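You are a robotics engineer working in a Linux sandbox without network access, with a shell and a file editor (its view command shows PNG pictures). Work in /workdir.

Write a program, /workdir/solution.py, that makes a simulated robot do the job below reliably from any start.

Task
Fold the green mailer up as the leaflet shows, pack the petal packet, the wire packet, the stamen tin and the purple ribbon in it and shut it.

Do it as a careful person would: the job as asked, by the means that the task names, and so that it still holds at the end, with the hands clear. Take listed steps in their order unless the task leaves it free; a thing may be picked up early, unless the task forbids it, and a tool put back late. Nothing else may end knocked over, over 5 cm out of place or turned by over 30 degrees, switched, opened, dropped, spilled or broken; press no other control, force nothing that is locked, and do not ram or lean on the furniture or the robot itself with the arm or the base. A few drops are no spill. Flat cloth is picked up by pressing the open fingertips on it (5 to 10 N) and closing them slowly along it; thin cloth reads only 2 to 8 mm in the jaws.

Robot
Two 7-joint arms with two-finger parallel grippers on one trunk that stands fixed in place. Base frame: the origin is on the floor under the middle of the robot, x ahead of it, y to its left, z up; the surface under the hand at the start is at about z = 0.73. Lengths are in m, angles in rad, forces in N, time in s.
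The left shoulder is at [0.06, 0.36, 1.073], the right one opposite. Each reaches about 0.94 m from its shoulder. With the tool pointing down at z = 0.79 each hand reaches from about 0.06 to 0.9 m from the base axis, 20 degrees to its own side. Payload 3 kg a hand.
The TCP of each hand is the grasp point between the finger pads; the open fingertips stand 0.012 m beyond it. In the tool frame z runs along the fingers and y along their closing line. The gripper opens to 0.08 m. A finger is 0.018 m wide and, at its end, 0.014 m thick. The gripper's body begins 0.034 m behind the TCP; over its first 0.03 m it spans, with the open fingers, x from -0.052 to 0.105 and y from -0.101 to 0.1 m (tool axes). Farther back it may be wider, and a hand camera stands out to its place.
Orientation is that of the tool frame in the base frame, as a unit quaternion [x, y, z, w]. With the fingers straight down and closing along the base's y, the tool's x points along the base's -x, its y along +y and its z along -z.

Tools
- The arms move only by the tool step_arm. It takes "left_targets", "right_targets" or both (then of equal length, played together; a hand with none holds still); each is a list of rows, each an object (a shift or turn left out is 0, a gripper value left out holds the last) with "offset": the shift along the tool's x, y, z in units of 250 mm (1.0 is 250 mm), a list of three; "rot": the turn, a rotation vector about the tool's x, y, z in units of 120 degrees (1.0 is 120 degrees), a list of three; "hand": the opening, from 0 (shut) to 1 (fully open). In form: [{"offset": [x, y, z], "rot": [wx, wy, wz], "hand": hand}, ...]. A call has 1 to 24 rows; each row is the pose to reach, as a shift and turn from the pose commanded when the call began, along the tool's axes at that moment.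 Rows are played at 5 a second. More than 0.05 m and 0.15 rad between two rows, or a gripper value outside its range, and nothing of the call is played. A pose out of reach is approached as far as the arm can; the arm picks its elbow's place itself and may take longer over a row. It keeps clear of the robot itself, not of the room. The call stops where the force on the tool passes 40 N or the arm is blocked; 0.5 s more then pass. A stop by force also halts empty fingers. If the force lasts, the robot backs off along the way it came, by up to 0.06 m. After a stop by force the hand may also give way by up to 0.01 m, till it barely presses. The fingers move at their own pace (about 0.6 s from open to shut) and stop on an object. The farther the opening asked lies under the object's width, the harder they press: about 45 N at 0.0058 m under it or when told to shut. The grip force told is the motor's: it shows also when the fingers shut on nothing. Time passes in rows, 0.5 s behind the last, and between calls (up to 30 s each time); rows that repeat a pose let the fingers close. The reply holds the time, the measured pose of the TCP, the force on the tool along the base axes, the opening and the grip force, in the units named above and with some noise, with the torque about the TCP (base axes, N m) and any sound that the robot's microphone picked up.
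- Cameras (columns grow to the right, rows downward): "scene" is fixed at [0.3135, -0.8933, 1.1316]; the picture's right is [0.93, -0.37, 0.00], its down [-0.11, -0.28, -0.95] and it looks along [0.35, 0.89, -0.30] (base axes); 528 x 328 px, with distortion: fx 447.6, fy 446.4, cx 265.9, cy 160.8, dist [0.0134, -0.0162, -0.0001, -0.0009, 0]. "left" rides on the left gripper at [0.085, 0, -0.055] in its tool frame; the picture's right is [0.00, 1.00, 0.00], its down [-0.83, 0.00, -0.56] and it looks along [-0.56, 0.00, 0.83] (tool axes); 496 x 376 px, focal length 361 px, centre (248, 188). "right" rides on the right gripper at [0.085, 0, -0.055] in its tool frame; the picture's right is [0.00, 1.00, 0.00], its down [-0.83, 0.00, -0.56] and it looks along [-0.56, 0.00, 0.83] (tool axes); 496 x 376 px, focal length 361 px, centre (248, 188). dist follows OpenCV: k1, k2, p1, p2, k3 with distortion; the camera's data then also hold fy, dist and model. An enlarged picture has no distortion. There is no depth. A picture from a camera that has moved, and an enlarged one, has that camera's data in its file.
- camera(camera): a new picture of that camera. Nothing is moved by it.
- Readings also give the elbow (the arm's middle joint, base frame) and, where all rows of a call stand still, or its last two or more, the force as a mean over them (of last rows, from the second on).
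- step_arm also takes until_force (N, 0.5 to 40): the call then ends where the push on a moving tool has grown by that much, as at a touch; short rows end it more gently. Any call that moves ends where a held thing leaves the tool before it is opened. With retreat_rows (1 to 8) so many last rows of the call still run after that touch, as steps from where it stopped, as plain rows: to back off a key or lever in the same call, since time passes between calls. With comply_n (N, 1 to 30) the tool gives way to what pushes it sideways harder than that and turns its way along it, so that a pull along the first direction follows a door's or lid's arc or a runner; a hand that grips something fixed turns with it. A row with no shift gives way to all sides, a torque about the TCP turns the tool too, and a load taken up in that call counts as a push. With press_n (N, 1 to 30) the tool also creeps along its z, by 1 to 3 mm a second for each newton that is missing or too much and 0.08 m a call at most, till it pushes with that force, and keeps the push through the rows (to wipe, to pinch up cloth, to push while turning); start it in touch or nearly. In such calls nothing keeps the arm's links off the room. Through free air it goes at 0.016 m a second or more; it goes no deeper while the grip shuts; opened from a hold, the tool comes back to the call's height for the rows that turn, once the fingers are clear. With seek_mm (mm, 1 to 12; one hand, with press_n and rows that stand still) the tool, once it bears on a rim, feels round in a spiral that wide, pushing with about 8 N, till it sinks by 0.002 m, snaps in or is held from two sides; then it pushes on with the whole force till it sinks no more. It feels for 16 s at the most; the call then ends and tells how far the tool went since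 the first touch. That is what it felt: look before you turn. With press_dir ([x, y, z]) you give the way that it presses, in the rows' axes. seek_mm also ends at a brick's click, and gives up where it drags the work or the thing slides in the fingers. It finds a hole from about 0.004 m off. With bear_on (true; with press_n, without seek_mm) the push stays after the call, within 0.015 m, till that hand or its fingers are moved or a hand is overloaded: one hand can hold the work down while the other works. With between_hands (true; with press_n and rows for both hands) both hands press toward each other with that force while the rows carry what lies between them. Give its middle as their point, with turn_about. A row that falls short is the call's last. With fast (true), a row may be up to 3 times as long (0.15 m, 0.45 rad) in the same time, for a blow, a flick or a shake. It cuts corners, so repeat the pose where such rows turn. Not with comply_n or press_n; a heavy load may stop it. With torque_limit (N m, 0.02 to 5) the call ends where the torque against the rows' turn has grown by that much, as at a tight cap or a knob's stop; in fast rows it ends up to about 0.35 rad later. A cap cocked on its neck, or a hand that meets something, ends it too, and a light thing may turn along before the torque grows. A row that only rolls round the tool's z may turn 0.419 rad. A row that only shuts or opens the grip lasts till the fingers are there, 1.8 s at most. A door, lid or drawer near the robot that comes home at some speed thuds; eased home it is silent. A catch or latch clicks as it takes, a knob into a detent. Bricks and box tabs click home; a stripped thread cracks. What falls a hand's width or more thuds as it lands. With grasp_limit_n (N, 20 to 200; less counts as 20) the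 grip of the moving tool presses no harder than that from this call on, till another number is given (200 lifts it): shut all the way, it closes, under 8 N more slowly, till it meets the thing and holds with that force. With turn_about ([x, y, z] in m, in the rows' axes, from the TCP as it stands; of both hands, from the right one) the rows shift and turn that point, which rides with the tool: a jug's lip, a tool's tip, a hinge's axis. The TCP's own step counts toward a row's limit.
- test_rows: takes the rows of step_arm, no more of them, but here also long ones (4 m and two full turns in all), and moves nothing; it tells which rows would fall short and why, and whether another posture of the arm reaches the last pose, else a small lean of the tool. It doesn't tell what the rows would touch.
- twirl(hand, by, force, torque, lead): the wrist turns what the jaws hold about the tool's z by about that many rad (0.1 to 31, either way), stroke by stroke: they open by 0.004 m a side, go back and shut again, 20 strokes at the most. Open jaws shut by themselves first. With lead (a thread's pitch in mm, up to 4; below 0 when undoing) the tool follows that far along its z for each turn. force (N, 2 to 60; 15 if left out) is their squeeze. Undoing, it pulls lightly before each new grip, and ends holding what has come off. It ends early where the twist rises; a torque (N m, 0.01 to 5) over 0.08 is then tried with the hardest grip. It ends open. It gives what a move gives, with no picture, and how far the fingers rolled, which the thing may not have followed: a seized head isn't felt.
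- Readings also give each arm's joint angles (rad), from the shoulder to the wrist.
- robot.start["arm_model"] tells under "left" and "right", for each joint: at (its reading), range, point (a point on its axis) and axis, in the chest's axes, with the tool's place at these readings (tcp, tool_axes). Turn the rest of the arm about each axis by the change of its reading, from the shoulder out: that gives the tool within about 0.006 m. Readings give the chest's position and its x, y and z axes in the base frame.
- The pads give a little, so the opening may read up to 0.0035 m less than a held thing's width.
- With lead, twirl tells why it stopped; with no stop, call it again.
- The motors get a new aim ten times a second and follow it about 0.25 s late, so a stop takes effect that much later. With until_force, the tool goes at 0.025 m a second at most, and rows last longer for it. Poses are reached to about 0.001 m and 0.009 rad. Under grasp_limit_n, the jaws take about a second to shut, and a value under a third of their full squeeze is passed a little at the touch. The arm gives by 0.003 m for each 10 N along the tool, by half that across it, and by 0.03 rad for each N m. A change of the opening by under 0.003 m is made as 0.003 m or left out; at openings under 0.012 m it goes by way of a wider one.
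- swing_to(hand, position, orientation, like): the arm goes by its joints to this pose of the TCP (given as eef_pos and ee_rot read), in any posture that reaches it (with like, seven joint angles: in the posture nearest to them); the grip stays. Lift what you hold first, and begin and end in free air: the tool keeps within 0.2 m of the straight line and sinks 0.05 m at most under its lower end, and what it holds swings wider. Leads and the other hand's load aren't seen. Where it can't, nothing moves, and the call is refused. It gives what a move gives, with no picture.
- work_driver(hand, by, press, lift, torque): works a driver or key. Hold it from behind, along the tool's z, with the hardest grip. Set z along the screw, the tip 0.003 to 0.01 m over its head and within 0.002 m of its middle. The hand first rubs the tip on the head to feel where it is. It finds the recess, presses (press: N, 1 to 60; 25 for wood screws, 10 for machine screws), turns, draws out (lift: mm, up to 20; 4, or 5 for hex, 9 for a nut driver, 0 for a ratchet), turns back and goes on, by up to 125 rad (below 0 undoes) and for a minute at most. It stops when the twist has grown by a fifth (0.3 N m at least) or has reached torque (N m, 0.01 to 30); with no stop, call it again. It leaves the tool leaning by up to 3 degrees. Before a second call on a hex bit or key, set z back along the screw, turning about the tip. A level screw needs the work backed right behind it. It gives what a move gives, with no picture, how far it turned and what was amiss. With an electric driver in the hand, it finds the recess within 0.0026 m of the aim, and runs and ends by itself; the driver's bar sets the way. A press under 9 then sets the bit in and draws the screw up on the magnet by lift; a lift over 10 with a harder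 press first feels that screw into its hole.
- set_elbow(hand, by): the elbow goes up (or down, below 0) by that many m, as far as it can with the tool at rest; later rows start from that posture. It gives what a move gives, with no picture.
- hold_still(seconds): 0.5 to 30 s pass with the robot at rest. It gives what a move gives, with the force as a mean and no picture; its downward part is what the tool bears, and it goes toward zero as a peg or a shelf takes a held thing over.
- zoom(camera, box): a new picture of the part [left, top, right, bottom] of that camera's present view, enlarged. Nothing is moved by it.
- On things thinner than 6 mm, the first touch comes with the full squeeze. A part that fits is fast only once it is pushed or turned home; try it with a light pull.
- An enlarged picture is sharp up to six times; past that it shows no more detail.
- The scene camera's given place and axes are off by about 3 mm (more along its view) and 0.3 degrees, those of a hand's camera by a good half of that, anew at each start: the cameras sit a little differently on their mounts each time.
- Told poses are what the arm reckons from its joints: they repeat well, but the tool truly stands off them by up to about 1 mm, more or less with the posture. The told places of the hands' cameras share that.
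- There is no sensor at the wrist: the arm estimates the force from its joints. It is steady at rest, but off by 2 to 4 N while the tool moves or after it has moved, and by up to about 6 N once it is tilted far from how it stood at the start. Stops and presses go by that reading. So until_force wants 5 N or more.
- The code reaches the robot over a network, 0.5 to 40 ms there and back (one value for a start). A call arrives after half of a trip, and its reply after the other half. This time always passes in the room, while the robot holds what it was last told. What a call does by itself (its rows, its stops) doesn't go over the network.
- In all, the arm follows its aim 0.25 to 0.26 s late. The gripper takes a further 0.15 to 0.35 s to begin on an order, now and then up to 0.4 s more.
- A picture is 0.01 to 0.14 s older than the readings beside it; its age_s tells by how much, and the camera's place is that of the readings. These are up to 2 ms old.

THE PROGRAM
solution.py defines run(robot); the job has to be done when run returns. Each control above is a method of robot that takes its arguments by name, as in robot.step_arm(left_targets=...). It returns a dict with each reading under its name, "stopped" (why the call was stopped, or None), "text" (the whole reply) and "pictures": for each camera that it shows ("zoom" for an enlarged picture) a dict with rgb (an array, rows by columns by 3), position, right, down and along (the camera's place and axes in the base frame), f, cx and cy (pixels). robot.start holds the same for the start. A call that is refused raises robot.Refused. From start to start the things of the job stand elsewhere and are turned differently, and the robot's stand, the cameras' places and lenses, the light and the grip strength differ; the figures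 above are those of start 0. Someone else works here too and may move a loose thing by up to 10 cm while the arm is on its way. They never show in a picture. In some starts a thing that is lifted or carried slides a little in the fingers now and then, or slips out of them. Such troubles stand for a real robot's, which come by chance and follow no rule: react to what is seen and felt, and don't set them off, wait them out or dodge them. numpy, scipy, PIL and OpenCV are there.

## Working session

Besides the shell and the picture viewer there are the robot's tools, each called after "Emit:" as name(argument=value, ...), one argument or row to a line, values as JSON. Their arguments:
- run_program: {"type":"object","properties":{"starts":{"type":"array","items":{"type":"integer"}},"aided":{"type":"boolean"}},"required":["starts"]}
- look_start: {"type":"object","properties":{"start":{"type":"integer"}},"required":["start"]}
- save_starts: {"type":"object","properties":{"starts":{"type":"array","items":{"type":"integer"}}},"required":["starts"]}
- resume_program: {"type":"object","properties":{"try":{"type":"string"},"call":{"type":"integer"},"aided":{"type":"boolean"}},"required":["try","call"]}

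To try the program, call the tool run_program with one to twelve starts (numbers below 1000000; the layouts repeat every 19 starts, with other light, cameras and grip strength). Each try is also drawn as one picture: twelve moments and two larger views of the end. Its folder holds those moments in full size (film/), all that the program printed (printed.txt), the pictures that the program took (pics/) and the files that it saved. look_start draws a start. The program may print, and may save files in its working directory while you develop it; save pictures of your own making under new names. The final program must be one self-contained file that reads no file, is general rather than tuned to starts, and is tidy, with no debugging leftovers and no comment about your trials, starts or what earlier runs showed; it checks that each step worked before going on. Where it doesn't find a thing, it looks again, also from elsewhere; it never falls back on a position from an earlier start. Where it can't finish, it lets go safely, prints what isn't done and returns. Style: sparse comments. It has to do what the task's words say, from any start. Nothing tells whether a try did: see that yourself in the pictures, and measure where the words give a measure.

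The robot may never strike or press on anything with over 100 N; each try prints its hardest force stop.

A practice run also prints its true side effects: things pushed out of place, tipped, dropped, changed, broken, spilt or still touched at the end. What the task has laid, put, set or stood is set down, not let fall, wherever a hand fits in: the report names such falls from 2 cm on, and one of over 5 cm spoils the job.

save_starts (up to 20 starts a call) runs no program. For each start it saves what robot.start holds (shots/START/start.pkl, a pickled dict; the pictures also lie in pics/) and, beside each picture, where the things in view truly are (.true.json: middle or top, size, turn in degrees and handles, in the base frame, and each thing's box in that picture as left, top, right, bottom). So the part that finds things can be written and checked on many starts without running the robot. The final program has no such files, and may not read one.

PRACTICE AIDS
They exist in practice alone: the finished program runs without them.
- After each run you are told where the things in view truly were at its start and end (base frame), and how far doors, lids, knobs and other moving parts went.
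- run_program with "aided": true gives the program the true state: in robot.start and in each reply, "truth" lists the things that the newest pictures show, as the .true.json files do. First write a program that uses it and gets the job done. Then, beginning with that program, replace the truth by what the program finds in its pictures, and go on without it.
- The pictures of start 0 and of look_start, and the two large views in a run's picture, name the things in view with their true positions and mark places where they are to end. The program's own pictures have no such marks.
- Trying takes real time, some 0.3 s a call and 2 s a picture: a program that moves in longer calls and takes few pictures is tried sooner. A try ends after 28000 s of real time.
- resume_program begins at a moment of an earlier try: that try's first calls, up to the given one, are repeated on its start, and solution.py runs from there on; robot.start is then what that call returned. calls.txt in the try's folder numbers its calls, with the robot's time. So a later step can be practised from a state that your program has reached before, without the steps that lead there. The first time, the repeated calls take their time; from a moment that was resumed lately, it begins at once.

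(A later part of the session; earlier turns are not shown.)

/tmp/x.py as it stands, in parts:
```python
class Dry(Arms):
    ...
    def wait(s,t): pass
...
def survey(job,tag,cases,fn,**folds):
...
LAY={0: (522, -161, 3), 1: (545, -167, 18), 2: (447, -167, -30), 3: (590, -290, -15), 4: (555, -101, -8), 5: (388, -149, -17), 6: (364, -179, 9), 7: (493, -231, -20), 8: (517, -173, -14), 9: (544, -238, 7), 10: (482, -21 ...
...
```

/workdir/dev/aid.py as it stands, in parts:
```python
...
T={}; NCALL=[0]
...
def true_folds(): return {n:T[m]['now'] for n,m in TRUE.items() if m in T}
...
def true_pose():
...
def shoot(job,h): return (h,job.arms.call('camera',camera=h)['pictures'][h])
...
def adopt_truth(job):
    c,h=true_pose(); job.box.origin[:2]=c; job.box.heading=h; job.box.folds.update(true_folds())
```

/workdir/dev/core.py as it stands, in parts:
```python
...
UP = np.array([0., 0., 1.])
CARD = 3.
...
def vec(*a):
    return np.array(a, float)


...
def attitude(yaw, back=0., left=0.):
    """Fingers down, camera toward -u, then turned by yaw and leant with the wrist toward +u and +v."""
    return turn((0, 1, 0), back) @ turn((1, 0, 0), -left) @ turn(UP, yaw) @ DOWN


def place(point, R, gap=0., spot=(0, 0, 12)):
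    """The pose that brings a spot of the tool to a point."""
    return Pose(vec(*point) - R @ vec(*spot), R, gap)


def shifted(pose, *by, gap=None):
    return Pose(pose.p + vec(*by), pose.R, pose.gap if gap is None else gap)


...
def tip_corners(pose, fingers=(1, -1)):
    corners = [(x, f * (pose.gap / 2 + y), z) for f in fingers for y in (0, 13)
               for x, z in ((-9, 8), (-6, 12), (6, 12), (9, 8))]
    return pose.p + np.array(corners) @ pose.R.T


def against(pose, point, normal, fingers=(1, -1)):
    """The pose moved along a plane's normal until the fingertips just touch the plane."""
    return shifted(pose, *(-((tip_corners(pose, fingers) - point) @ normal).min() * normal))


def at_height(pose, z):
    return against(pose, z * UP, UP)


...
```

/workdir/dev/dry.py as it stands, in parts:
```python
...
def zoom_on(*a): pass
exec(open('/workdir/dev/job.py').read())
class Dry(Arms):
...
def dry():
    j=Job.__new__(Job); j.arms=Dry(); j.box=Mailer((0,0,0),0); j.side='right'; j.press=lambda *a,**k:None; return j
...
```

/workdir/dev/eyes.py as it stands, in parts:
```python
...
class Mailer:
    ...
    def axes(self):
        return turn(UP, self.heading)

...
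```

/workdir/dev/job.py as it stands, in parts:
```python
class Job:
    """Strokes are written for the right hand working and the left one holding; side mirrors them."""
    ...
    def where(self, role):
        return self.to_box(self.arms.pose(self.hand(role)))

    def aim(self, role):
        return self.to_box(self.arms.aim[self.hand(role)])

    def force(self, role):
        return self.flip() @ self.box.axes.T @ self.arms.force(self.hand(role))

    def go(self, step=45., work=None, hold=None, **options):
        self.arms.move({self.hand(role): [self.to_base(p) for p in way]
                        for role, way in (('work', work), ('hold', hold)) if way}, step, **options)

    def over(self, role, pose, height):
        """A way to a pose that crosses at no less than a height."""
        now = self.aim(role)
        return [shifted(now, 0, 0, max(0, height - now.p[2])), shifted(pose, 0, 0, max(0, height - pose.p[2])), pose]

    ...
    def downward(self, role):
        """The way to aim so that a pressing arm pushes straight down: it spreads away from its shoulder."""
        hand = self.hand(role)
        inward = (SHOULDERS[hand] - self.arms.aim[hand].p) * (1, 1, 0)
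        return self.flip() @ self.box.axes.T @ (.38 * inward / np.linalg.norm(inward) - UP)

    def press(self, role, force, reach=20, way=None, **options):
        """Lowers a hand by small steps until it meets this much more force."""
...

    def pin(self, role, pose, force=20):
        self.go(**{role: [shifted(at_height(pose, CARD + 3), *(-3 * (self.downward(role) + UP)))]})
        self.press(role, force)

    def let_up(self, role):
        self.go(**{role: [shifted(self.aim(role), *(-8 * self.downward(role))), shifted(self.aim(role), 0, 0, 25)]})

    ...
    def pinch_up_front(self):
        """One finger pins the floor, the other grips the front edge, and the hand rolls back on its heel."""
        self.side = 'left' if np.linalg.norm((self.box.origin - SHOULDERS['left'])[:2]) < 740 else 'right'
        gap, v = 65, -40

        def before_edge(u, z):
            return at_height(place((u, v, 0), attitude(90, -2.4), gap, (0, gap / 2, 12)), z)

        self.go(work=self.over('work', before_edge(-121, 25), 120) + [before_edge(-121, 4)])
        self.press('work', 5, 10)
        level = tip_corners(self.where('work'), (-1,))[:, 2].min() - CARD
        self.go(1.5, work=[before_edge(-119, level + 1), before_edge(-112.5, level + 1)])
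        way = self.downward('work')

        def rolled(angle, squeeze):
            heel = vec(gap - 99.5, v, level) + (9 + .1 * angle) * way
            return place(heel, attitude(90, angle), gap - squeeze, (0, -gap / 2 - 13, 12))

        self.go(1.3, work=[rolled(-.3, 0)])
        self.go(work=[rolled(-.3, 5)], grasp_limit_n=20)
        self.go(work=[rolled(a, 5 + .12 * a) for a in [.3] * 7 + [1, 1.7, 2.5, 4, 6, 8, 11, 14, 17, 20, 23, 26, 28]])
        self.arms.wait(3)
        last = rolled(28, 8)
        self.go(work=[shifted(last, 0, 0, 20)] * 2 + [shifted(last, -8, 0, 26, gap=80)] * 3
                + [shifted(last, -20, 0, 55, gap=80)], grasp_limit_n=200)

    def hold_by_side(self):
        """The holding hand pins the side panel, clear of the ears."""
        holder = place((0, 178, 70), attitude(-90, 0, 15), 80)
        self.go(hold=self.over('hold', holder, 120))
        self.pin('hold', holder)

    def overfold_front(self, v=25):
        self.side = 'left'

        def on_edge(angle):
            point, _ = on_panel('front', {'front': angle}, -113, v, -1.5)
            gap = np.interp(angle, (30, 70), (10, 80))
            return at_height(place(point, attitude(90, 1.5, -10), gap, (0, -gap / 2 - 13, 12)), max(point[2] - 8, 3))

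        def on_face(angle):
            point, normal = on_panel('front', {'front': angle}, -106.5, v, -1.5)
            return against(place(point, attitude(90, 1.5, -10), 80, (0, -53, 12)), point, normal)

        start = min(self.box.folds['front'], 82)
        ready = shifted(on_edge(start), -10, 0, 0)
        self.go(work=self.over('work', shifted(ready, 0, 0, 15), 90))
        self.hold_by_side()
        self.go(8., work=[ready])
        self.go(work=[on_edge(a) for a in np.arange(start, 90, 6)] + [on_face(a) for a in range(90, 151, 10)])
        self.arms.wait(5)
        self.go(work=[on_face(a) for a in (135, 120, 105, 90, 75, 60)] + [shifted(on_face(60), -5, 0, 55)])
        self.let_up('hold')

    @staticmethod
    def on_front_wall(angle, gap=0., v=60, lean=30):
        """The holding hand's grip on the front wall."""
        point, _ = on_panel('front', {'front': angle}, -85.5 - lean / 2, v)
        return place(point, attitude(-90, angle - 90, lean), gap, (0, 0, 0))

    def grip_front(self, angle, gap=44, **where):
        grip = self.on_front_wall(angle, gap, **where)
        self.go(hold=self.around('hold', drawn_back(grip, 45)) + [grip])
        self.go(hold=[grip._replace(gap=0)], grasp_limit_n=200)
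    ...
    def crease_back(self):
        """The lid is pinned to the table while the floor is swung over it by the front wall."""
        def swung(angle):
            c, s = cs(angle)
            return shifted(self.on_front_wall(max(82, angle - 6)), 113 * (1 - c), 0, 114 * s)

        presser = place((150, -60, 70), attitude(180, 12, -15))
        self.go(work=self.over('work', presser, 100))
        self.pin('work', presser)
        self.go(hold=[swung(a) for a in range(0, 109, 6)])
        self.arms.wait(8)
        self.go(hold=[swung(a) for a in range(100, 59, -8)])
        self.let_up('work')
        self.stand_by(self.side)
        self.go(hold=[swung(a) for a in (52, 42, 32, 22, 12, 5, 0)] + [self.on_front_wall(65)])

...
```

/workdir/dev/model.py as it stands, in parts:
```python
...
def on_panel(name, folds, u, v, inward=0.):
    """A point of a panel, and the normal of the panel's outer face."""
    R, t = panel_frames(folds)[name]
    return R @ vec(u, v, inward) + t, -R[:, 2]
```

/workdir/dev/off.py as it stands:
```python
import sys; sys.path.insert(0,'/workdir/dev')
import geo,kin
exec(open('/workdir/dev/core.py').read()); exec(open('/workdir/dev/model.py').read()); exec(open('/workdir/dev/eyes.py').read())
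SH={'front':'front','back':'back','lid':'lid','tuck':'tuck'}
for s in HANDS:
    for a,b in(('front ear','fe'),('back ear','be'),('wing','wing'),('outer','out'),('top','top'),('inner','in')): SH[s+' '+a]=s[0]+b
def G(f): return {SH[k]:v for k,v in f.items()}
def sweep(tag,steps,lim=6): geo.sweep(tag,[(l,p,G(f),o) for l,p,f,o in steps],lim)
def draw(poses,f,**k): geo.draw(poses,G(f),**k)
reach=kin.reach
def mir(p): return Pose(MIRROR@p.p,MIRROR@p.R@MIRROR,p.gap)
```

```bash
cd /workdir; for s in 6 10; do echo start $s; sed -n '9,40p' runs/060_start$s/log.txt | cut -c1-130; done; echo start 3; grep -v "  press\|==" runs/060_start3/log.txt | sed -n '4,70p' | cut -c1-130
```

```text
start 6
[14]   press t=15 L[0,0,2] off(-0.1,-0.1,-0.1) 
[15]   press t=16 L[0,-1,5] off(-0.1,-0.1,-0.1) 
[16]   pinch_up_front t=18 L[-1,1,0] off(1.6,-0.3,-0.2) 
[17]   pinch_up_front t=20 L[-3,3,22] off(1.8,-0.3,-0.2) 
[18]   pinch_up_front t=26 L[-2,3,22]w64.4/13N off(1.8,-0.5,-0.2) 
[19]   pinch_up_front t=30 L[-3,-1,20] off(0.7,-0.2,-0.2) front=5
[21]   pinch_up_front t=36 L[0,1,-1] off(0.0,1.5,-0.4) 
[21] == pinch_up_front t=36 L[0,1,-1] off(0.0,1.5,-0.4) 
[24] == snap t=39 off(0.0,0.0,0.0) 
[25]   overfold_front t=42 L[0,0,0] off(0.0,0.0,0.1) 
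[26]   hold_by_side t=44 L[-1,0,0] R[1,-1,1] off(-0.0,0.0,0.1) 
[27]   pin t=45 L[0,0,0] R[2,-1,1] off(-0.0,0.0,0.1) 
[28]   press t=46 L[1,0,0] R[1,2,18] off(-0.0,0.0,0.1) 
[29]   press t=47 L[1,0,-1] R[3,2,21] off(-0.0,0.0,0.1) 
[30]   overfold_front t=48 L[-1,-2,0] R[4,3,21] off(-0.0,0.0,0.1) 
    > 31 stops so far: 1, the hardest at 40 N
    > 31 stopped in row 7 (right hand): the force on the tool passed its limit at 40 N (the readings are from after the stop); the
[31]   overfold_front t=50 L[0,-1,0] R[1,-1,5] off(13.7,-1.2,-3.9) front=6
[31] SETBACK a hand was stopped: stopped in row 7 (right hand): the force on the tool passed its limit at 40 N (the reading t=50 L
start 10
[14]   press t=15 L[0,-3,3] off(0.1,0.0,0.1) 
[15]   press t=16 L[0,-2,8] off(0.1,0.0,0.1) 
[16]   pinch_up_front t=18 L[0,-1,0] off(2.8,0.3,-0.2) 
[17]   pinch_up_front t=21 L[1,2,22] off(3.1,0.2,-0.3) 
[18]   pinch_up_front t=22 L[1,2,22]w64.0/9N off(3.0,0.3,-0.3) 
[19]   pinch_up_front t=27 L[0,-2,23] off(2.0,0.3,-0.3) 
[21]   pinch_up_front t=32 L[-2,0,1] off(2.2,2.3,-0.4) 
[21] == pinch_up_front t=32 L[-2,0,1] off(2.2,2.3,-0.4) 
[24] == snap t=35 off(0.0,0.0,0.0) 
[25]   overfold_front t=38 L[0,0,2] off(0.1,-0.1,-0.0) 
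[26]   hold_by_side t=40 L[0,0,0] R[0,2,-1] off(0.1,-0.1,-0.0) 
[27]   pin t=41 L[1,0,0] R[1,0,0] off(0.1,-0.1,-0.0) 
[28]   press t=42 L[1,-1,0] R[0,0,10] off(0.1,-0.1,-0.0) 
[29]   press t=43 L[1,-1,0] R[0,2,18] off(0.1,-0.1,-0.0) 
[30]   overfold_front t=44 L[0,-2,2] R[0,2,19] off(0.1,-0.1,-0.0) 
[32]   overfold_front t=50 L[0,1,2] R[2,2,19] off(10.6,-2.5,-2.9) front=2
[34]   overfold_front t=57 L[0,-1,0] R[2,2,19] off(10.5,-2.5,-2.8) 
[35]   let_up t=58 L[0,0,2] R[1,0,1] off(9.7,-2.0,-2.8) 
[35] == overfold_front t=58 L[0,0,2] R[1,0,1] off(9.7,-2.0,-2.8) 
[38] == snap t=62 off(0.0,0.0,0.0) 
    > 40 left hand out of reach, approached as far as the arm can: row 1 (row 1: the arm would meet the robot's body; short by 0.0
[40]   grip_front t=69 L[2,-2,-1] off(0.0,0.0,-0.0) 
[40] SETBACK the left hand fell short t=69 L[2,-2,-1] off(0.0,0.0,-0.0) 
start 3
[11]   pinch_up_front t=13 R[0,0,0] off(-0.0,-0.0,-0.1) 
[16]   pinch_up_front t=18 R[1,0,1] off(1.8,-0.4,0.4) 
[17]   pinch_up_front t=21 R[-2,0,23] off(1.8,-0.4,0.4) 
[18]   pinch_up_front t=23 R[-3,-1,23]w63.2/12N off(1.9,-0.3,0.5) 
[19]   pinch_up_front t=27 R[-6,2,27]w59.4/12N off(2.0,-0.3,0.4) front=34
[21]   pinch_up_front t=33 R[0,0,-1] off(1.6,-0.7,0.4) front=14
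[25]   overfold_front t=38 L[0,1,1] off(-0.2,0.0,0.0) 
[26]   hold_by_side t=40 L[-1,1,0] R[-1,-1,1] off(-0.2,0.1,0.0) 
[27]   pin t=41 L[-1,1,0] R[0,0,1] off(-0.2,0.1,0.0) 
[31]   overfold_front t=45 L[-1,1,2] R[3,2,23] off(-0.2,0.1,0.0) 
[32]   overfold_front t=50 L[-3,-1,8] R[5,0,21] off(14.8,-4.3,-4.0) front=135
[34]   overfold_front t=58 L[0,1,0] R[5,0,21] off(14.7,-4.3,-4.1) front=78
[35]   let_up t=59 L[0,1,0] R[1,0,0] off(13.8,-3.9,-4.0) 
[39]   grip_front t=65 L[-2,3,1] off(-0.2,-0.0,-0.0) 
[40]   grip_front t=66 L[-2,2,2]w2.9/44N off(0.0,-0.1,-0.0) 
[41]   shift_box t=69 L[1,1,0]w2.9/44N off(0.3,0.2,-0.0) front=84
[42]   crease_back t=72 L[0,1,0]w2.9/44N R[-1,0,0]w0.0/33N off(0.5,0.1,0.0) 
[43]   pin t=73 L[-1,1,0]w2.9/44N R[-1,1,1]w0.0/33N off(0.3,0.0,-0.1) 
[48]   crease_back t=82 L[-4,1,3]w2.9/43N R[2,1,21]w0.0/33N off(99.2,-0.1,-1.5) tilt106 front=-4 back=105 lid=2
[50]   crease_back t=92 L[2,2,0]w2.9/44N R[3,2,20]w0.0/33N off(38.4,-0.1,-0.5) tilt59 front=23 back=58
[51]   let_up t=93 L[0,1,1]w2.9/43N R[0,0,0]w0.0/34N off(39.2,0.3,-0.5) tilt59 
[53]   crease_back t=100 L[-1,1,4]w2.9/44N off(1.1,-0.5,0.2) front=64 back=52
[54]   release_front t=101 L[1,0,-1] off(3.7,-0.2,-0.4) tilt4 front=33
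[55]   release_front t=102 L[0,-1,-2] off(2.3,0.4,-0.8) front=32
[59]   hold_by_side t=107 L[0,0,0] off(-0.2,0.1,-0.0) 
[60]   pin t=108 L[-1,0,1] off(-0.3,0.0,-0.1) 
[64]   overfold_back t=115 L[0,-3,18] R[1,0,0]w0.0/33N off(-0.3,0.3,0.1) 
[66]   overfold_back t=122 L[0,-2,18] R[6,-3,25]w0.0/33N off(-2.0,0.6,-0.4) back=144 lbe=-12 rbe=-12
[68]   overfold_back t=136 L[-1,-2,18] off(-2.1,0.5,-0.4) back=91 lbe=-23
[69]   let_up t=136 L[0,0,0] off(-2.0,0.7,-0.3) 
[73]   overfold_front t=144 L[-1,0,0] off(-0.0,0.1,-0.1) 
[74]   hold_by_side t=146 L[-1,0,1] R[0,0,1] off(-0.1,0.1,-0.1) 
[75]   pin t=146 L[0,0,1] R[0,0,1] off(-0.1,0.1,-0.1) 
[78]   overfold_front t=150 L[0,0,2] R[3,3,19] off(-0.1,0.1,-0.1) 
[79]   overfold_front t=154 L[-1,1,1] R[3,3,19] off(0.1,0.1,-0.1) 
[81]   overfold_front t=162 L[-1,0,-1] R[3,3,18] off(0.1,0.1,-0.1) 
[82]   let_up t=163 L[-1,0,-1] R[0,0,0] off(-0.2,0.1,-0.0) 
[86]   grip_front t=170 L[-1,1,0] off(0.3,-0.1,-0.1) front=29
[87]   grip_front t=171 L[-1,1,-1]w0.0/33N off(0.3,-0.1,-0.1) 
[87] SETBACK the front wall is not in the jaws t=171 L[-1,1,-1]w0.0/33N off(0.3,-0.1,-0.1) 
```

```bash
cd /workdir; cat > dev/x5.py <<'E'
def depth(j):
    w=j.where('work'); c,h=true_pose(); off=(j.box.axes.T[:2,:2]@(c-j.box.origin[:2]))[0]
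    e,_=on_panel('front',true_folds(),-114.5,-40,1.5); q=w.R.T@(e+(off,0,0)-w.p)
    return 'd%.1f f%.0f %dN'%(12-q[2],true_folds()['front'],j.arms.reply[j.side+'_finger_force'])
def trial(self,tilt,limit,under,deep=9):
        self.side = 'left'; gap, v = 65, -40; o=[]
        def before_edge(u, z):
            return at_height(place((u, v, 0), attitude(90, -2.4), gap, (0, gap / 2, 12)), z)
        self.go(work=self.over('work', before_edge(-121, 25), 30) + [before_edge(-121, 4)],grasp_limit_n=200)
        if not LV:
            self.press('work', 5, 10); LV.append(tip_corners(self.where('work'), (-1,))[:, 2].min() - CARD); shoot(self,'left')
        level=LV[0]
        self.go(2., work=[before_edge(-119, level + .6), before_edge(-112.5, level + .6)])
        way = self.downward('work')
        def rolled(angle, squeeze):
            heel = vec(gap - 99.5, v, level) + (deep + .1 * angle) * way
            return place(heel, attitude(90, angle), gap - squeeze, (0, -gap / 2 - 13, 12))
        self.go(1.3, work=[rolled(tilt, 0)]); o.append('F%s'%self.force('work').round().astype(int).tolist())
        self.go(work=[rolled(tilt, under)], grasp_limit_n=limit); o.append(depth(self))
        self.go(work=[rolled(a, under) for a in (1, 2.5, 4, 6)]); o.append(depth(self))
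        self.go(work=[rolled(a, under) for a in (8, 11, 14)]); o.append(depth(self))
        self.arms.wait(3); o.append(depth(self))
        print(tilt,limit,under,deep,'|',' | '.join(o))
        self.go(work=[rolled(a, under) for a in (10,6,3,1)]); self.go(work=[rolled(1,-2)]); self.go(work=[shifted(rolled(1,-2),-2,0,14),shifted(rolled(1,-2),-6,0,25)])
        adopt_truth(self)
LV=[]
def trials(j):
    for a in((-.5,20,5),(-.5,20,14),(-1.5,20,14),(-.5,30,14),(-1.5,30,14),(-2.5,30,14),(-1.5,40,14),(-1.5,40,14,12),(-.5,20,5)):
        try: trial(j,*a)
        except Setback as e:
            print(a,str(e)[:70]); j.go(work=[shifted(j.aim('work'),0,0,25,gap=70)]); adopt_truth(j)
E
dev/b trials dev/x5.py
```

```text
(no output)
```

Emit:
resume_program(
  try="057_start10",
  call=10,
  aided=true,
)

```text
start 10: the program ran to its end; ended at 188 s after 91 calls; force stops 1, the hardest at 40 N; side effects: none; picture: runs/061_start10/film.png
truly, at the start (base frame, m): green mailer middle [0.482, -0.216, 0.731], turned -56.0 degrees; petal packet middle [0.577, 0.074, 0.745], turned 171.0 degrees; green mailer inside top [0.485, -0.214, 0.733], turned -56.0 degrees; wire packet middle [0.59, 0.158, 0.744], turned 171.0 degrees; stamen tin middle [0.716, 0.052, 0.745], turned 81.0 degrees; purple ribbon middle [0.729, 0.136, 0.745], turned -99.0 degrees; green mailer right outer wall middle [0.551, -0.32, 0.731], turned to -0.0 degrees (shut 90.0, open 0.0); parts board middle [0.643, 0.104, 0.733], turned 81.0 degrees; green mailer right front ear middle [0.477, -0.36, 0.731], turned to -0.0 degrees (shut 90.0, open 0.0); green mailer right wall top middle [0.569, -0.347, 0.731], turned to 0.0 degrees (shut 90.0, open 0.0); green mailer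 right inner wall middle [0.587, -0.373, 0.731], turned to 0.0 degrees (shut 90.0, open 0.0); green mailer front wall middle [0.411, -0.263, 0.731], turned to 0.0 degrees (shut 90.0, open 0.0); green mailer right back ear middle [0.617, -0.267, 0.731], turned to 0.0 degrees (shut 90.0, open 0.0); green mailer back wall middle [0.553, -0.168, 0.731], turned to -0.0 degrees (shut 90.0, open 0.0); green mailer left lid wing middle [0.565, -0.033, 0.731], turned to 0.0 degrees (shut 90.0, open 0.0); green mailer right lid wing middle [0.682, -0.209, 0.731], turned to 0.0 degrees (shut 90.0, open 0.0)
truly, at the end (base frame, m): green mailer middle [0.553, -0.183, 0.732], turned -60.0 degrees; petal packet middle [0.584, 0.086, 0.745], turned 173.0 degrees; green mailer inside top [0.556, -0.181, 0.733], turned -60.0 degrees; wire packet middle [0.594, 0.171, 0.744], turned 173.0 degrees; stamen tin middle [0.722, 0.068, 0.745], turned 83.0 degrees; purple ribbon middle [0.733, 0.153, 0.745], turned -97.0 degrees; green mailer front wall middle [0.48, -0.226, 0.738], turned to 12.6 degrees (shut 90.0, open 0.0); green mailer left front ear middle [0.421, -0.124, 0.738], turned to 0.1 degrees (shut 90.0, open 0.0); green mailer left outer wall middle [0.489, -0.075, 0.732], turned to 0.3 degrees (shut 90.0, open 0.0); green mailer left wall top middle [0.473, -0.047, 0.732], turned to -0.1 degrees (shut 90.0, open 0.0); green mailer right front ear middle [0.54, -0.326, 0.738], turned to 1.2 degrees (shut 90.0, open 0.0); green mailer left inner wall middle [0.457, -0.02, 0.732], turned to -0.2 degrees (shut 90.0, open 0.0); green mailer back wall middle [0.627, -0.139, 0.732], turned to -0.0 degrees (shut 90.0, open 0.0); green mailer left back ear middle [0.566, -0.039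, 0.732], turned to 0.3 degrees (shut 90.0, open 0.0); green mailer right outer wall middle [0.616, -0.291, 0.732], turned to 0.3 degrees (shut 90.0, open 0.0); green mailer right wall top middle [0.632, -0.318, 0.732], turned to -0.1 degrees (shut 90.0, open 0.0)
truly, parts that move: green mailer right outer wall turns from 90 (shut) to 0 (open) degrees: -0 at the start, -0 to 0.8 on the way, 0.3 at the end; green mailer right front ear turns from 90 (shut) to 0 (open) degrees: -0 at the start, -0 to 1.3 on the way, 1.2 at the end; green mailer right wall top turns from 90 (shut) to 0 (open) degrees: 0 at the start, -0.1 to 0 on the way, -0.1 at the end; green mailer right inner wall turns from 90 (shut) to 0 (open) degrees: 0 at the start, 0 to 0 on the way, 0 at the end; green mailer front wall turns from 90 (shut) to 0 (open) degrees: 0 at the start, 0 to 28 on the way, 12.6 at the end; green mailer right back ear turns from 90 (shut) to 0 (open) degrees: 0 at the start, 0 to 0 on the way, 0 at the end; green mailer back wall turns from 90 (shut) to 0 (open) degrees: -0 at the start, -0.2 to 0.1 on the way, -0 at the end; green mailer left lid wing turns from 90 (shut) to 0 (open) degrees: 0 at the start, 0 to 0 on the way, 0 at the end
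-0.5 20 5 9 | F[0, -1, 20] | d2.1 f0 11N | d2.1 f7 10N | d1.9 f16 8N | d1.8 f17 8N
(-0.5, 20, 5) the left hand fell short
-0.5 20 14 9 | F[0, -1, 20] | d5.1 f4 10N | d4.9 f10 9N | d5.0 f18 8N | d5.0 f18 8N
(-0.5, 20, 14) the left hand fell short
-1.5 20 14 9 | F[1, -3, 23] | d8.6 f6 9N | d8.3 f13 9N | d3.6 f17 6N | d3.6 f17 6N
(-1.5, 20, 14) the left hand fell short
-0.5 30 14 9 | F[0, -2, 21] | d8.4 f7 10N | d8.3 f13 9N | d8.0 f21 8N | d7.9 f21 8N
(-0.5, 30, 14) the left hand fell short
-1.5 30 14 9 | F[-1, -3, 22] | d8.7 f7 12N | d8.8 f14 11N | d8.7 f22 7N | d8.7 f22 7N
(-1.5, 30, 14) the left hand fell short
(-2.5, 30, 14) a hand was stopped: stopped in row 1 (left hand): the force on the too
-1.5 40 14 9 | F[0, -2, 21] | d11.8 f10 12N | d11.7 f17 11N | d11.9 f26 9N | d11.9 f26 9N
(-1.5, 40, 14) the left hand fell short
-1.5 40 14 12 | F[0, 0, 29] | d14.2 f12 10N | d14.2 f19 9N | d13.9 f27 8N | d14.0 f27 7N
(-1.5, 40, 14, 12) the left hand fell short
-0.5 20 5 9 | F[-1, 0, 21] | d12.9 f11 9N | d13.2 f18 8N | d13.2 f28 6N | d13.2 f28 5N
(-0.5, 20, 5) the left hand fell short
```

```bash
cd /workdir; cat > dev/x5.py <<'E'
def depth(j):
    w=j.where('work'); c,h=true_pose(); off=(j.box.axes.T[:2,:2]@(c-j.box.origin[:2]))[0]
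    e,_=on_panel('front',true_folds(),-114.5,-40,1.5); q=w.R.T@(e+(off,0,0)-w.p)
    return 'd%.1f y%.1f f%.1f w%.1f %dN'%(12-q[2],w.gap/2-q[1],true_folds()['front'],w.gap,j.arms.reply[j.side+'_finger_force'])
def trial(self,tilt,limit,under,deep=9):
        self.side = 'left'; gap, v = 65, -40; o=[]
        def before_edge(u, z):
            return at_height(place((u, v, 0), attitude(90, -2.4), gap, (0, gap / 2, 12)), z)
        self.go(work=self.over('work', before_edge(-121, 25), 30) + [before_edge(-121, 4)],grasp_limit_n=200)
        if not LV:
            self.press('work', 5, 10); LV.append(tip_corners(self.where('work'), (-1,))[:, 2].min() - CARD); shoot(self,'left')
        level=LV[0]
        self.go(2., work=[before_edge(-119, level + .6), before_edge(-113.5, level + .6)])
        way = self.downward('work')
        def rolled(angle, squeeze):
            heel = vec(gap - 100.5, v, level) + (deep + .1 * angle) * way
            return place(heel, attitude(90, angle), gap - squeeze, (0, -gap / 2 - 13, 12))
        self.go(1.3, work=[rolled(tilt, 0)]); o.append('F%s'%self.force('work').round().astype(int).tolist()); o.append(depth(self))
        self.go(work=[rolled(tilt, under)], grasp_limit_n=limit); o.append(depth(self))
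        self.go(work=[rolled(a, under) for a in list(np.arange(tilt,.3,.3))+[1, 2, 3]]); o.append(depth(self))
        print(tilt,limit,under,deep,'|',' | '.join(o))
        self.go(work=[rolled(1,under),rolled(0,under),shifted(rolled(0,under),0,0,14),shifted(rolled(0,under),-6,0,25)],slips=True)
        adopt_truth(self)
LV=[]
def trials(j):
    for a in((-.5,20,6),(-1.2,20,6),(-2,20,6),(-1.2,40,6),(-1.2,20,12),(-1.2,40,12),(-2,40,12,11),(-1.2,200,4),(-.5,20,6),(-1.2,20,6)):
        try: trial(j,*a)
        except Setback as e:
            print(a,str(e)[:70]); j.go(work=[shifted(j.aim('work'),0,0,25,gap=70)]); adopt_truth(j)
E
dev/b trials dev/x5.py
```

```text
(no output)
```

Emit:
resume_program(
  try="057_start10",
  call=10,
  aided=true,
)

```text
start 10: the program ran to its end; ended at 144 s after 66 calls; force stops 0; side effects: none; picture: runs/062_start10/film.png
truly, at the start (base frame, m): green mailer middle [0.482, -0.216, 0.731], turned -56.0 degrees; petal packet middle [0.577, 0.074, 0.745], turned 171.0 degrees; green mailer inside top [0.485, -0.214, 0.733], turned -56.0 degrees; wire packet middle [0.59, 0.158, 0.744], turned 171.0 degrees; stamen tin middle [0.716, 0.052, 0.745], turned 81.0 degrees; purple ribbon middle [0.729, 0.136, 0.745], turned -99.0 degrees; green mailer right outer wall middle [0.551, -0.32, 0.731], turned to -0.0 degrees (shut 90.0, open 0.0); parts board middle [0.643, 0.104, 0.733], turned 81.0 degrees; green mailer right front ear middle [0.477, -0.36, 0.731], turned to -0.0 degrees (shut 90.0, open 0.0); green mailer right wall top middle [0.569, -0.347, 0.731], turned to 0.0 degrees (shut 90.0, open 0.0); green mailer right inner wall middle [0.587, -0.373, 0.731], turned to 0.0 degrees (shut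 90.0, open 0.0); green mailer front wall middle [0.411, -0.263, 0.731], turned to 0.0 degrees (shut 90.0, open 0.0); green mailer right back ear middle [0.617, -0.267, 0.731], turned to 0.0 degrees (shut 90.0, open 0.0); green mailer back wall middle [0.553, -0.168, 0.731], turned to -0.0 degrees (shut 90.0, open 0.0); green mailer left lid wing middle [0.565, -0.033, 0.731], turned to 0.0 degrees (shut 90.0, open 0.0); green mailer right lid wing middle [0.682, -0.209, 0.731], turned to 0.0 degrees (shut 90.0, open 0.0)
truly, at the end (base frame, m): green mailer middle [0.511, -0.181, 0.732], turned -66.0 degrees; petal packet middle [0.579, 0.077, 0.745], turned 172.0 degrees; green mailer inside top [0.514, -0.18, 0.733], turned -66.0 degrees; wire packet middle [0.591, 0.161, 0.744], turned 172.0 degrees; stamen tin middle [0.717, 0.056, 0.745], turned 81.0 degrees; purple ribbon middle [0.73, 0.14, 0.745], turned -99.0 degrees; green mailer front wall middle [0.433, -0.217, 0.732], turned to 1.2 degrees (shut 90.0, open 0.0); green mailer left front ear middle [0.386, -0.109, 0.732], turned to 0.4 degrees (shut 90.0, open 0.0); green mailer left outer wall middle [0.459, -0.068, 0.732], turned to 0.1 degrees (shut 90.0, open 0.0); green mailer left wall top middle [0.446, -0.038, 0.732], turned to -0.1 degrees (shut 90.0, open 0.0); green mailer right front ear middle [0.482, -0.323, 0.732], turned to 0.1 degrees (shut 90.0, open 0.0); green mailer left inner wall middle [0.433, -0.009, 0.732], turned to -0.1 degrees (shut 90.0, open 0.0); green mailer back wall middle [0.589, -0.146, 0.732], turned to 0.0 degrees (shut 90.0, open 0.0); green mailer right outer wall middle [0.562, -0.295, 0.732], turned to 0.0 degrees (shut 90.0, open 0.0); green mailer left back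 ear middle [0.539, -0.04, 0.732], turned to 0.0 degrees (shut 90.0, open 0.0); green mailer right wall top middle [0.575, -0.325, 0.732], turned to -0.0 degrees (shut 90.0, open 0.0)
truly, parts that move: green mailer right outer wall turns from 90 (shut) to 0 (open) degrees: -0 at the start, -0 to 0.4 on the way, 0 at the end; green mailer right front ear turns from 90 (shut) to 0 (open) degrees: -0 at the start, -0 to 0.1 on the way, 0.1 at the end; green mailer right wall top turns from 90 (shut) to 0 (open) degrees: 0 at the start, 0 to 0 on the way, -0 at the end; green mailer right inner wall turns from 90 (shut) to 0 (open) degrees: 0 at the start, 0 to 0 on the way, 0 at the end; green mailer front wall turns from 90 (shut) to 0 (open) degrees: 0 at the start, 0 to 5.1 on the way, 1.2 at the end; green mailer right back ear turns from 90 (shut) to 0 (open) degrees: 0 at the start, 0 to 0 on the way, 0 at the end; green mailer back wall turns from 90 (shut) to 0 (open) degrees: -0 at the start, -0.1 to 0.1 on the way, 0 at the end; green mailer left lid wing turns from 90 (shut) to 0 (open) degrees: 0 at the start, 0 to 0 on the way, 0 at the end
-0.5 20 6 9 | F[0, -1, 20] | d2.3 y1.0 f0.0 w65.1 0N | d2.0 y0.4 f0.1 w63.6 11N | d2.1 y0.4 f3.8 w63.4 11N
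-1.2 20 6 9 | F[-2, -1, 21] | d3.4 y1.0 f1.0 w64.9 0N | d3.3 y0.3 f0.9 w63.4 9N | d3.2 y0.3 f5.0 w63.1 9N
-2 20 6 9 | F[0, -3, 23] | d3.3 y0.6 f0.9 w65.3 0N | d3.3 y0.6 f1.0 w61.8 6N | d2.9 y0.6 f5.0 w61.6 5N
-1.2 40 6 9 | F[-1, -1, 21] | d3.1 y0.5 f0.6 w65.6 0N | d3.1 y0.1 f0.7 w63.4 11N | d2.9 y-0.1 f4.7 w63.1 9N
-1.2 20 12 9 | F[0, -1, 22] | d3.5 y1.2 f1.1 w64.9 0N | d3.2 y0.1 f0.8 w58.3 12N | d3.1 y0.3 f4.7 w58.3 12N
-1.2 40 12 9 | F[0, -1, 21] | d3.4 y1.1 f1.0 w65.6 0N | d3.5 y0.2 f1.1 w56.8 9N | d3.4 y-0.0 f5.1 w56.5 9N
-2 40 12 11 | F[0, -2, 27] | d3.1 y0.8 f0.8 w64.7 0N | d3.1 y0.4 f0.9 w55.4 6N | d2.9 y0.0 f4.4 w55.2 5N
-1.2 200 4 9 | F[1, -1, 21] | d2.6 y0.9 f0.4 w64.7 0N | d2.5 y0.6 f0.3 w64.0 7N | d2.7 y0.5 f4.4 w63.8 6N
-0.5 20 6 9 | F[-1, -2, 20] | d2.4 y0.3 f0.7 w64.9 0N | d2.8 y-0.3 f0.8 w63.8 12N | d3.0 y0.0 f4.8 w63.6 11N
-1.2 20 6 9 | F[-1, -2, 22] | d3.0 y0.6 f0.8 w64.9 0N | d3.0 y0.1 f0.8 w63.1 11N | d3.3 y0.0 f4.8 w62.9 10N
```

```bash
cd /workdir; python3 - <<'E'
s=open('dev/job.py').read()
s=s.replace("""        self.go(1.5, work=[before_edge(-119, level + 1), before_edge(-112.5, level + 1)])""","""        self.go(1.5, work=[before_edge(-119, level + .6), before_edge(-112.5, level + .6)])""")
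s=s.replace("""        def rolled(angle, squeeze):
            heel = vec(gap - 99.5, v, level) + (9 + .1 * angle) * way
            return place(heel, attitude(90, angle), gap - squeeze, (0, -gap / 2 - 13, 12))

        self.go(1.3, work=[rolled(-.3, 0)])
        self.go(work=[rolled(-.3, 5)], grasp_limit_n=20)
        self.go(work=[rolled(a, 5 + .12 * a) for a in [.3] * 7 + [1, 1.7, 2.5, 4, 6, 8, 11, 14, 17, 20, 23, 26, 28]])
        self.arms.wait(3)
        last = rolled(28, 8)
""","""        def rolled(angle):
            heel = vec(gap - 99.5, v, level) + (10 + .07 * angle) * way
            return place(heel, attitude(90, angle), gap - 7 - .2 * angle, (0, -gap / 2 - 13, 12))

        self.go(1.3, work=[rolled(-1.1)._replace(gap=gap)])
        self.go(work=[rolled(-1.1)], grasp_limit_n=20)
        self.go(work=[rolled(a) for a in (-.8, -.5, -.2, .1, .5, 1, 1.7, 2.5, 4, 6, 8, 10, 13, 16, 19, 22, 25, 28)])
        self.arms.wait(4)
        last = rolled(28)
""")
a=s.index('    def hold_by_side'); b=s.index('    @staticmethod\n    def on_front_wall')
s=s[:a]+'''    def overfold_front(self, gap=30, lean=22):
        self.side = 'left'
        R, spot = attitude(90, 1.5, -lean), (0, -gap / 2 - 13, 12)

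        def on_edge(angle):
            point, _ = on_panel('front', {'front': angle}, -113, -74, -1.5)
            return at_height(place(point, R, gap, spot), max(point[2] - 12, 2))

        def on_face(angle):
            point, normal = on_panel('front', {'front': angle}, -105, -74, -1.5)
            return against(place(point, R, gap, spot), point, normal)

        start = min(self.box.folds['front'], 82)
        ready = shifted(on_edge(start), -10, 0, 0)
        self.go(work=self.over('work', shifted(ready, 0, 0, 15), 90))
        self.pin('hold', place((15, 58, 70), attitude(0, 10), 80))
        self.go(8., work=[ready])
        self.go(work=[on_edge(a) for a in np.arange(start, 90, 8)] + [on_face(a) for a in range(90, 151, 10)])
        self.arms.wait(5)
        self.go(work=[on_face(a) for a in (135, 120, 105, 90, 75, 60)] + [shifted(on_face(60), -5, 0, 55)])
        self.let_up('hold')

'''+s[b:]
s=s.replace("""    def pin(self, role, pose, force=20):
        self.go(**{role: [shifted(at_height(pose, CARD + 3), *(-3 * (self.downward(role) + UP)))]})
""","""    def pin(self, role, pose, force=20):
        self.go(**{role: self.over(role, pose, 120)})
        self.go(**{role: [shifted(at_height(pose, CARD + 3), *(-3 * (self.downward(role) + UP)))]})
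""")
s=s.replace("""        presser = place((150, -60, 70), attitude(180, 12, -15))
        self.go(work=self.over('work', presser, 100))
        self.pin('work', presser)
""","""        self.pin('work', place((150, -60, 70), attitude(180, 12, -15)))
""")
s=s.replace("        self.hold_by_side()\n","        self.pin('hold', place((0, 178, 70), attitude(-90, 0, 15), 80))\n")
open('dev/job.py','w').write(s)
E
cat > /tmp/t2.py <<'E'
exec(open('/workdir/dev/dry.py').read())
for back in(0,55):
  j=dry(); j.box.folds.update(front=14,back=back); j.arms.aim={'left':place((40,243,290),attitude(-90,0,16),80),'right':place((40,-243,290),attitude(90,0,-16),80)}
  calls=[]; _m=Dry.move
  def mv(s,ways,step=45.,**k):
    s.log=[]; _m(s,ways,step,**k); calls.append(s.log)
  j.arms.move=lambda *a,**k: mv(j.arms,*a,**k)
  j.overfold_front()
  L=calls[4]; ang=list(np.arange(14,90,8))+list(range(90,151,10))
  print(len(L),len(ang))
  sweep('push',[(a,r['left'],dict(front=a,back=back),r['right']) for a,(r,_) in zip(ang,L)],8)
  sweep('hold',[(a,L[0][0]['right'],dict(front=a,back=back),None) for a in ang],8)
E
python3 /tmp/t2.py
cat > dev/x6.py <<'E'
def s1(job):
    L={k:LAY[k] for k in(1,2,3,5,6,9,10,11,12,13,14,18)}; L.update(a=(380,-200,35),b=(480,-250,40),c=(350,-150,-20),d=(600,-280,20))
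    for g,l in((30,22),(60,22),(30,30)): survey(job,'of %d %d'%(g,l),L,lambda j:j.overfold_front(g,l),front=14)
    C={'%d,%d'%(x,y):(x,y,0) for x in(360,400,545) for y in(-200,-250)}
    survey(job,'of2',C,Job.overfold_front,front=31,back=50)
E
cat dev/sv.py dev/x6.py > /tmp/x.py; dev/b s1 /tmp/x.py
```

```text
17 17
push: tip+/table 3.1@14[14..14]; tip-/table 2.0@14[14..14]; tip-/front -1.4@14[14..150]; tip-/lfe 4.0@14[14..120]; fl-/front -0.1@30[14..120]; fl-/lfe 3.6@14[14..110]
hold: tip+/table 6.0@14[14..150]; tip+/base 3.0@14[14..150]; tip-/table 6.0@14[14..150]; tip-/base 3.3@14[14..150]; tip-/rout 3.0@14[14..150]
17 17
push: tip+/table 3.1@14[14..14]; tip-/table 2.0@14[14..14]; tip-/front -1.4@14[14..150]; tip-/lfe 4.0@14[14..120]; fl-/front -0.1@30[14..120]; fl-/lfe 3.6@14[14..110]
hold: tip+/table 6.0@14[14..150]; tip+/base 3.0@14[14..150]; tip-/table 6.0@14[14..150]; tip-/base 3.3@14[14..150]; tip-/rout 3.0@14[14..150]
```

Emit:
run_program(
  starts=[0],
  aided=true,
)

```text
start 0: the program ran to its end; ended at 6 s after 55 calls; force stops 0; side effects: none; picture: runs/063_start0/film.png
truly, at the start (base frame, m): green mailer middle [0.522, -0.161, 0.731], turned -87.0 degrees; petal packet middle [0.67, 0.237, 0.745], turned 120.0 degrees; green mailer inside top [0.526, -0.161, 0.733], turned -87.0 degrees; wire packet middle [0.743, 0.28, 0.744], turned 120.0 degrees; stamen tin middle [0.741, 0.117, 0.745], turned 30.0 degrees; purple ribbon middle [0.814, 0.16, 0.745], turned -150.0 degrees; green mailer right back ear middle [0.613, -0.273, 0.731], turned to 0.0 degrees (shut 90.0, open 0.0); green mailer right lid wing middle [0.698, -0.257, 0.731], turned to 0.0 degrees (shut 90.0, open 0.0); green mailer back wall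 middle [0.608, -0.156, 0.731], turned to -0.0 degrees (shut 90.0, open 0.0); green mailer right outer wall middle [0.529, -0.286, 0.731], turned to -0.0 degrees (shut 90.0, open 0.0); green mailer lid middle [0.691, -0.151, 0.731], turned to -0.0 degrees (shut 90.0, open 0.0); green mailer right wall top middle [0.531, -0.318, 0.731], turned to 0.0 degrees (shut 90.0, open 0.0); green mailer right inner wall middle [0.533, -0.35, 0.731], turned to 0.0 degrees (shut 90.0, open 0.0); green mailer tuck flap middle [0.771, -0.146, 0.731], turned to -0.0 degrees (shut 90.0, open 0.0); green mailer right front ear middle [0.445, -0.283, 0.731], turned to -0.0 degrees (shut 90.0, open 0.0); green mailer left lid wing middle [0.686, -0.045, 0.731], turned to 0.0 degrees (shut 90.0, open 0.0)
truly, at the end (base frame, m): green mailer middle [0.522, -0.161, 0.731], turned -87.0 degrees; petal packet middle [0.67, 0.237, 0.745], turned 120.0 degrees; green mailer inside top [0.526, -0.161, 0.733], turned -87.0 degrees; wire packet middle [0.743, 0.28, 0.744], turned 120.0 degrees; stamen tin middle [0.741, 0.117, 0.745], turned 30.0 degrees; purple ribbon middle [0.814, 0.16, 0.745], turned -150.0 degrees; green mailer left inner wall middle [0.511, 0.028, 0.731], turned to 0.0 degrees (shut 90.0, open 0.0); green mailer left wall top middle [0.513, -0.004, 0.731], turned to 0.0 degrees (shut 90.0, open 0.0); green mailer left outer wall middle [0.515, -0.036, 0.731], turned to -0.0 degrees (shut 90.0, open 0.0); green mailer right inner wall middle [0.533, -0.35, 0.731], turned to 0.0 degrees (shut 90.0, open 0.0); green mailer left back ear middle [0.599, -0.039, 0.731], turned to 0.0 degrees (shut 90.0, open 0.0); green mailer right wall top middle [0.531, -0.318, 0.731],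 turned to 0.0 degrees (shut 90.0, open 0.0); green mailer left front ear middle [0.431, -0.049, 0.731], turned to -0.0 degrees (shut 90.0, open 0.0); green mailer right outer wall middle [0.529, -0.286, 0.731], turned to -0.0 degrees (shut 90.0, open 0.0); green mailer right front ear middle [0.445, -0.283, 0.731], turned to -0.0 degrees (shut 90.0, open 0.0); green mailer left lid wing middle [0.686, -0.045, 0.731], turned to 0.0 degrees (shut 90.0, open 0.0)
truly, parts that move: green mailer right back ear turns from 90 (shut) to 0 (open) degrees: 0 at the start, 0 to 0 on the way, 0 at the end; green mailer right lid wing turns from 90 (shut) to 0 (open) degrees: 0 at the start, 0 to 0 on the way, 0 at the end; green mailer back wall turns from 90 (shut) to 0 (open) degrees: -0 at the start, -0 to -0 on the way, -0 at the end; green mailer right outer wall turns from 90 (shut) to 0 (open) degrees: -0 at the start, -0 to -0 on the way, -0 at the end; green mailer lid turns from 90 (shut) to 0 (open) degrees: -0 at the start, -0 to -0 on the way, -0 at the end; green mailer right wall top turns from 90 (shut) to 0 (open) degrees: 0 at the start, 0 to 0 on the way, 0 at the end; green mailer right inner wall turns from 90 (shut) to 0 (open) degrees: 0 at the start, 0 to 0 on the way, 0 at the end; green mailer tuck flap turns from 90 (shut) to 0 (open) degrees: -0 at the start, -0 to -0 on the way, -0 at the end
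of 30 22 => ok
of 60 22 => a:L body 44/0@[-164,78,31]
of 30 30 => ok
of2 => ok
```

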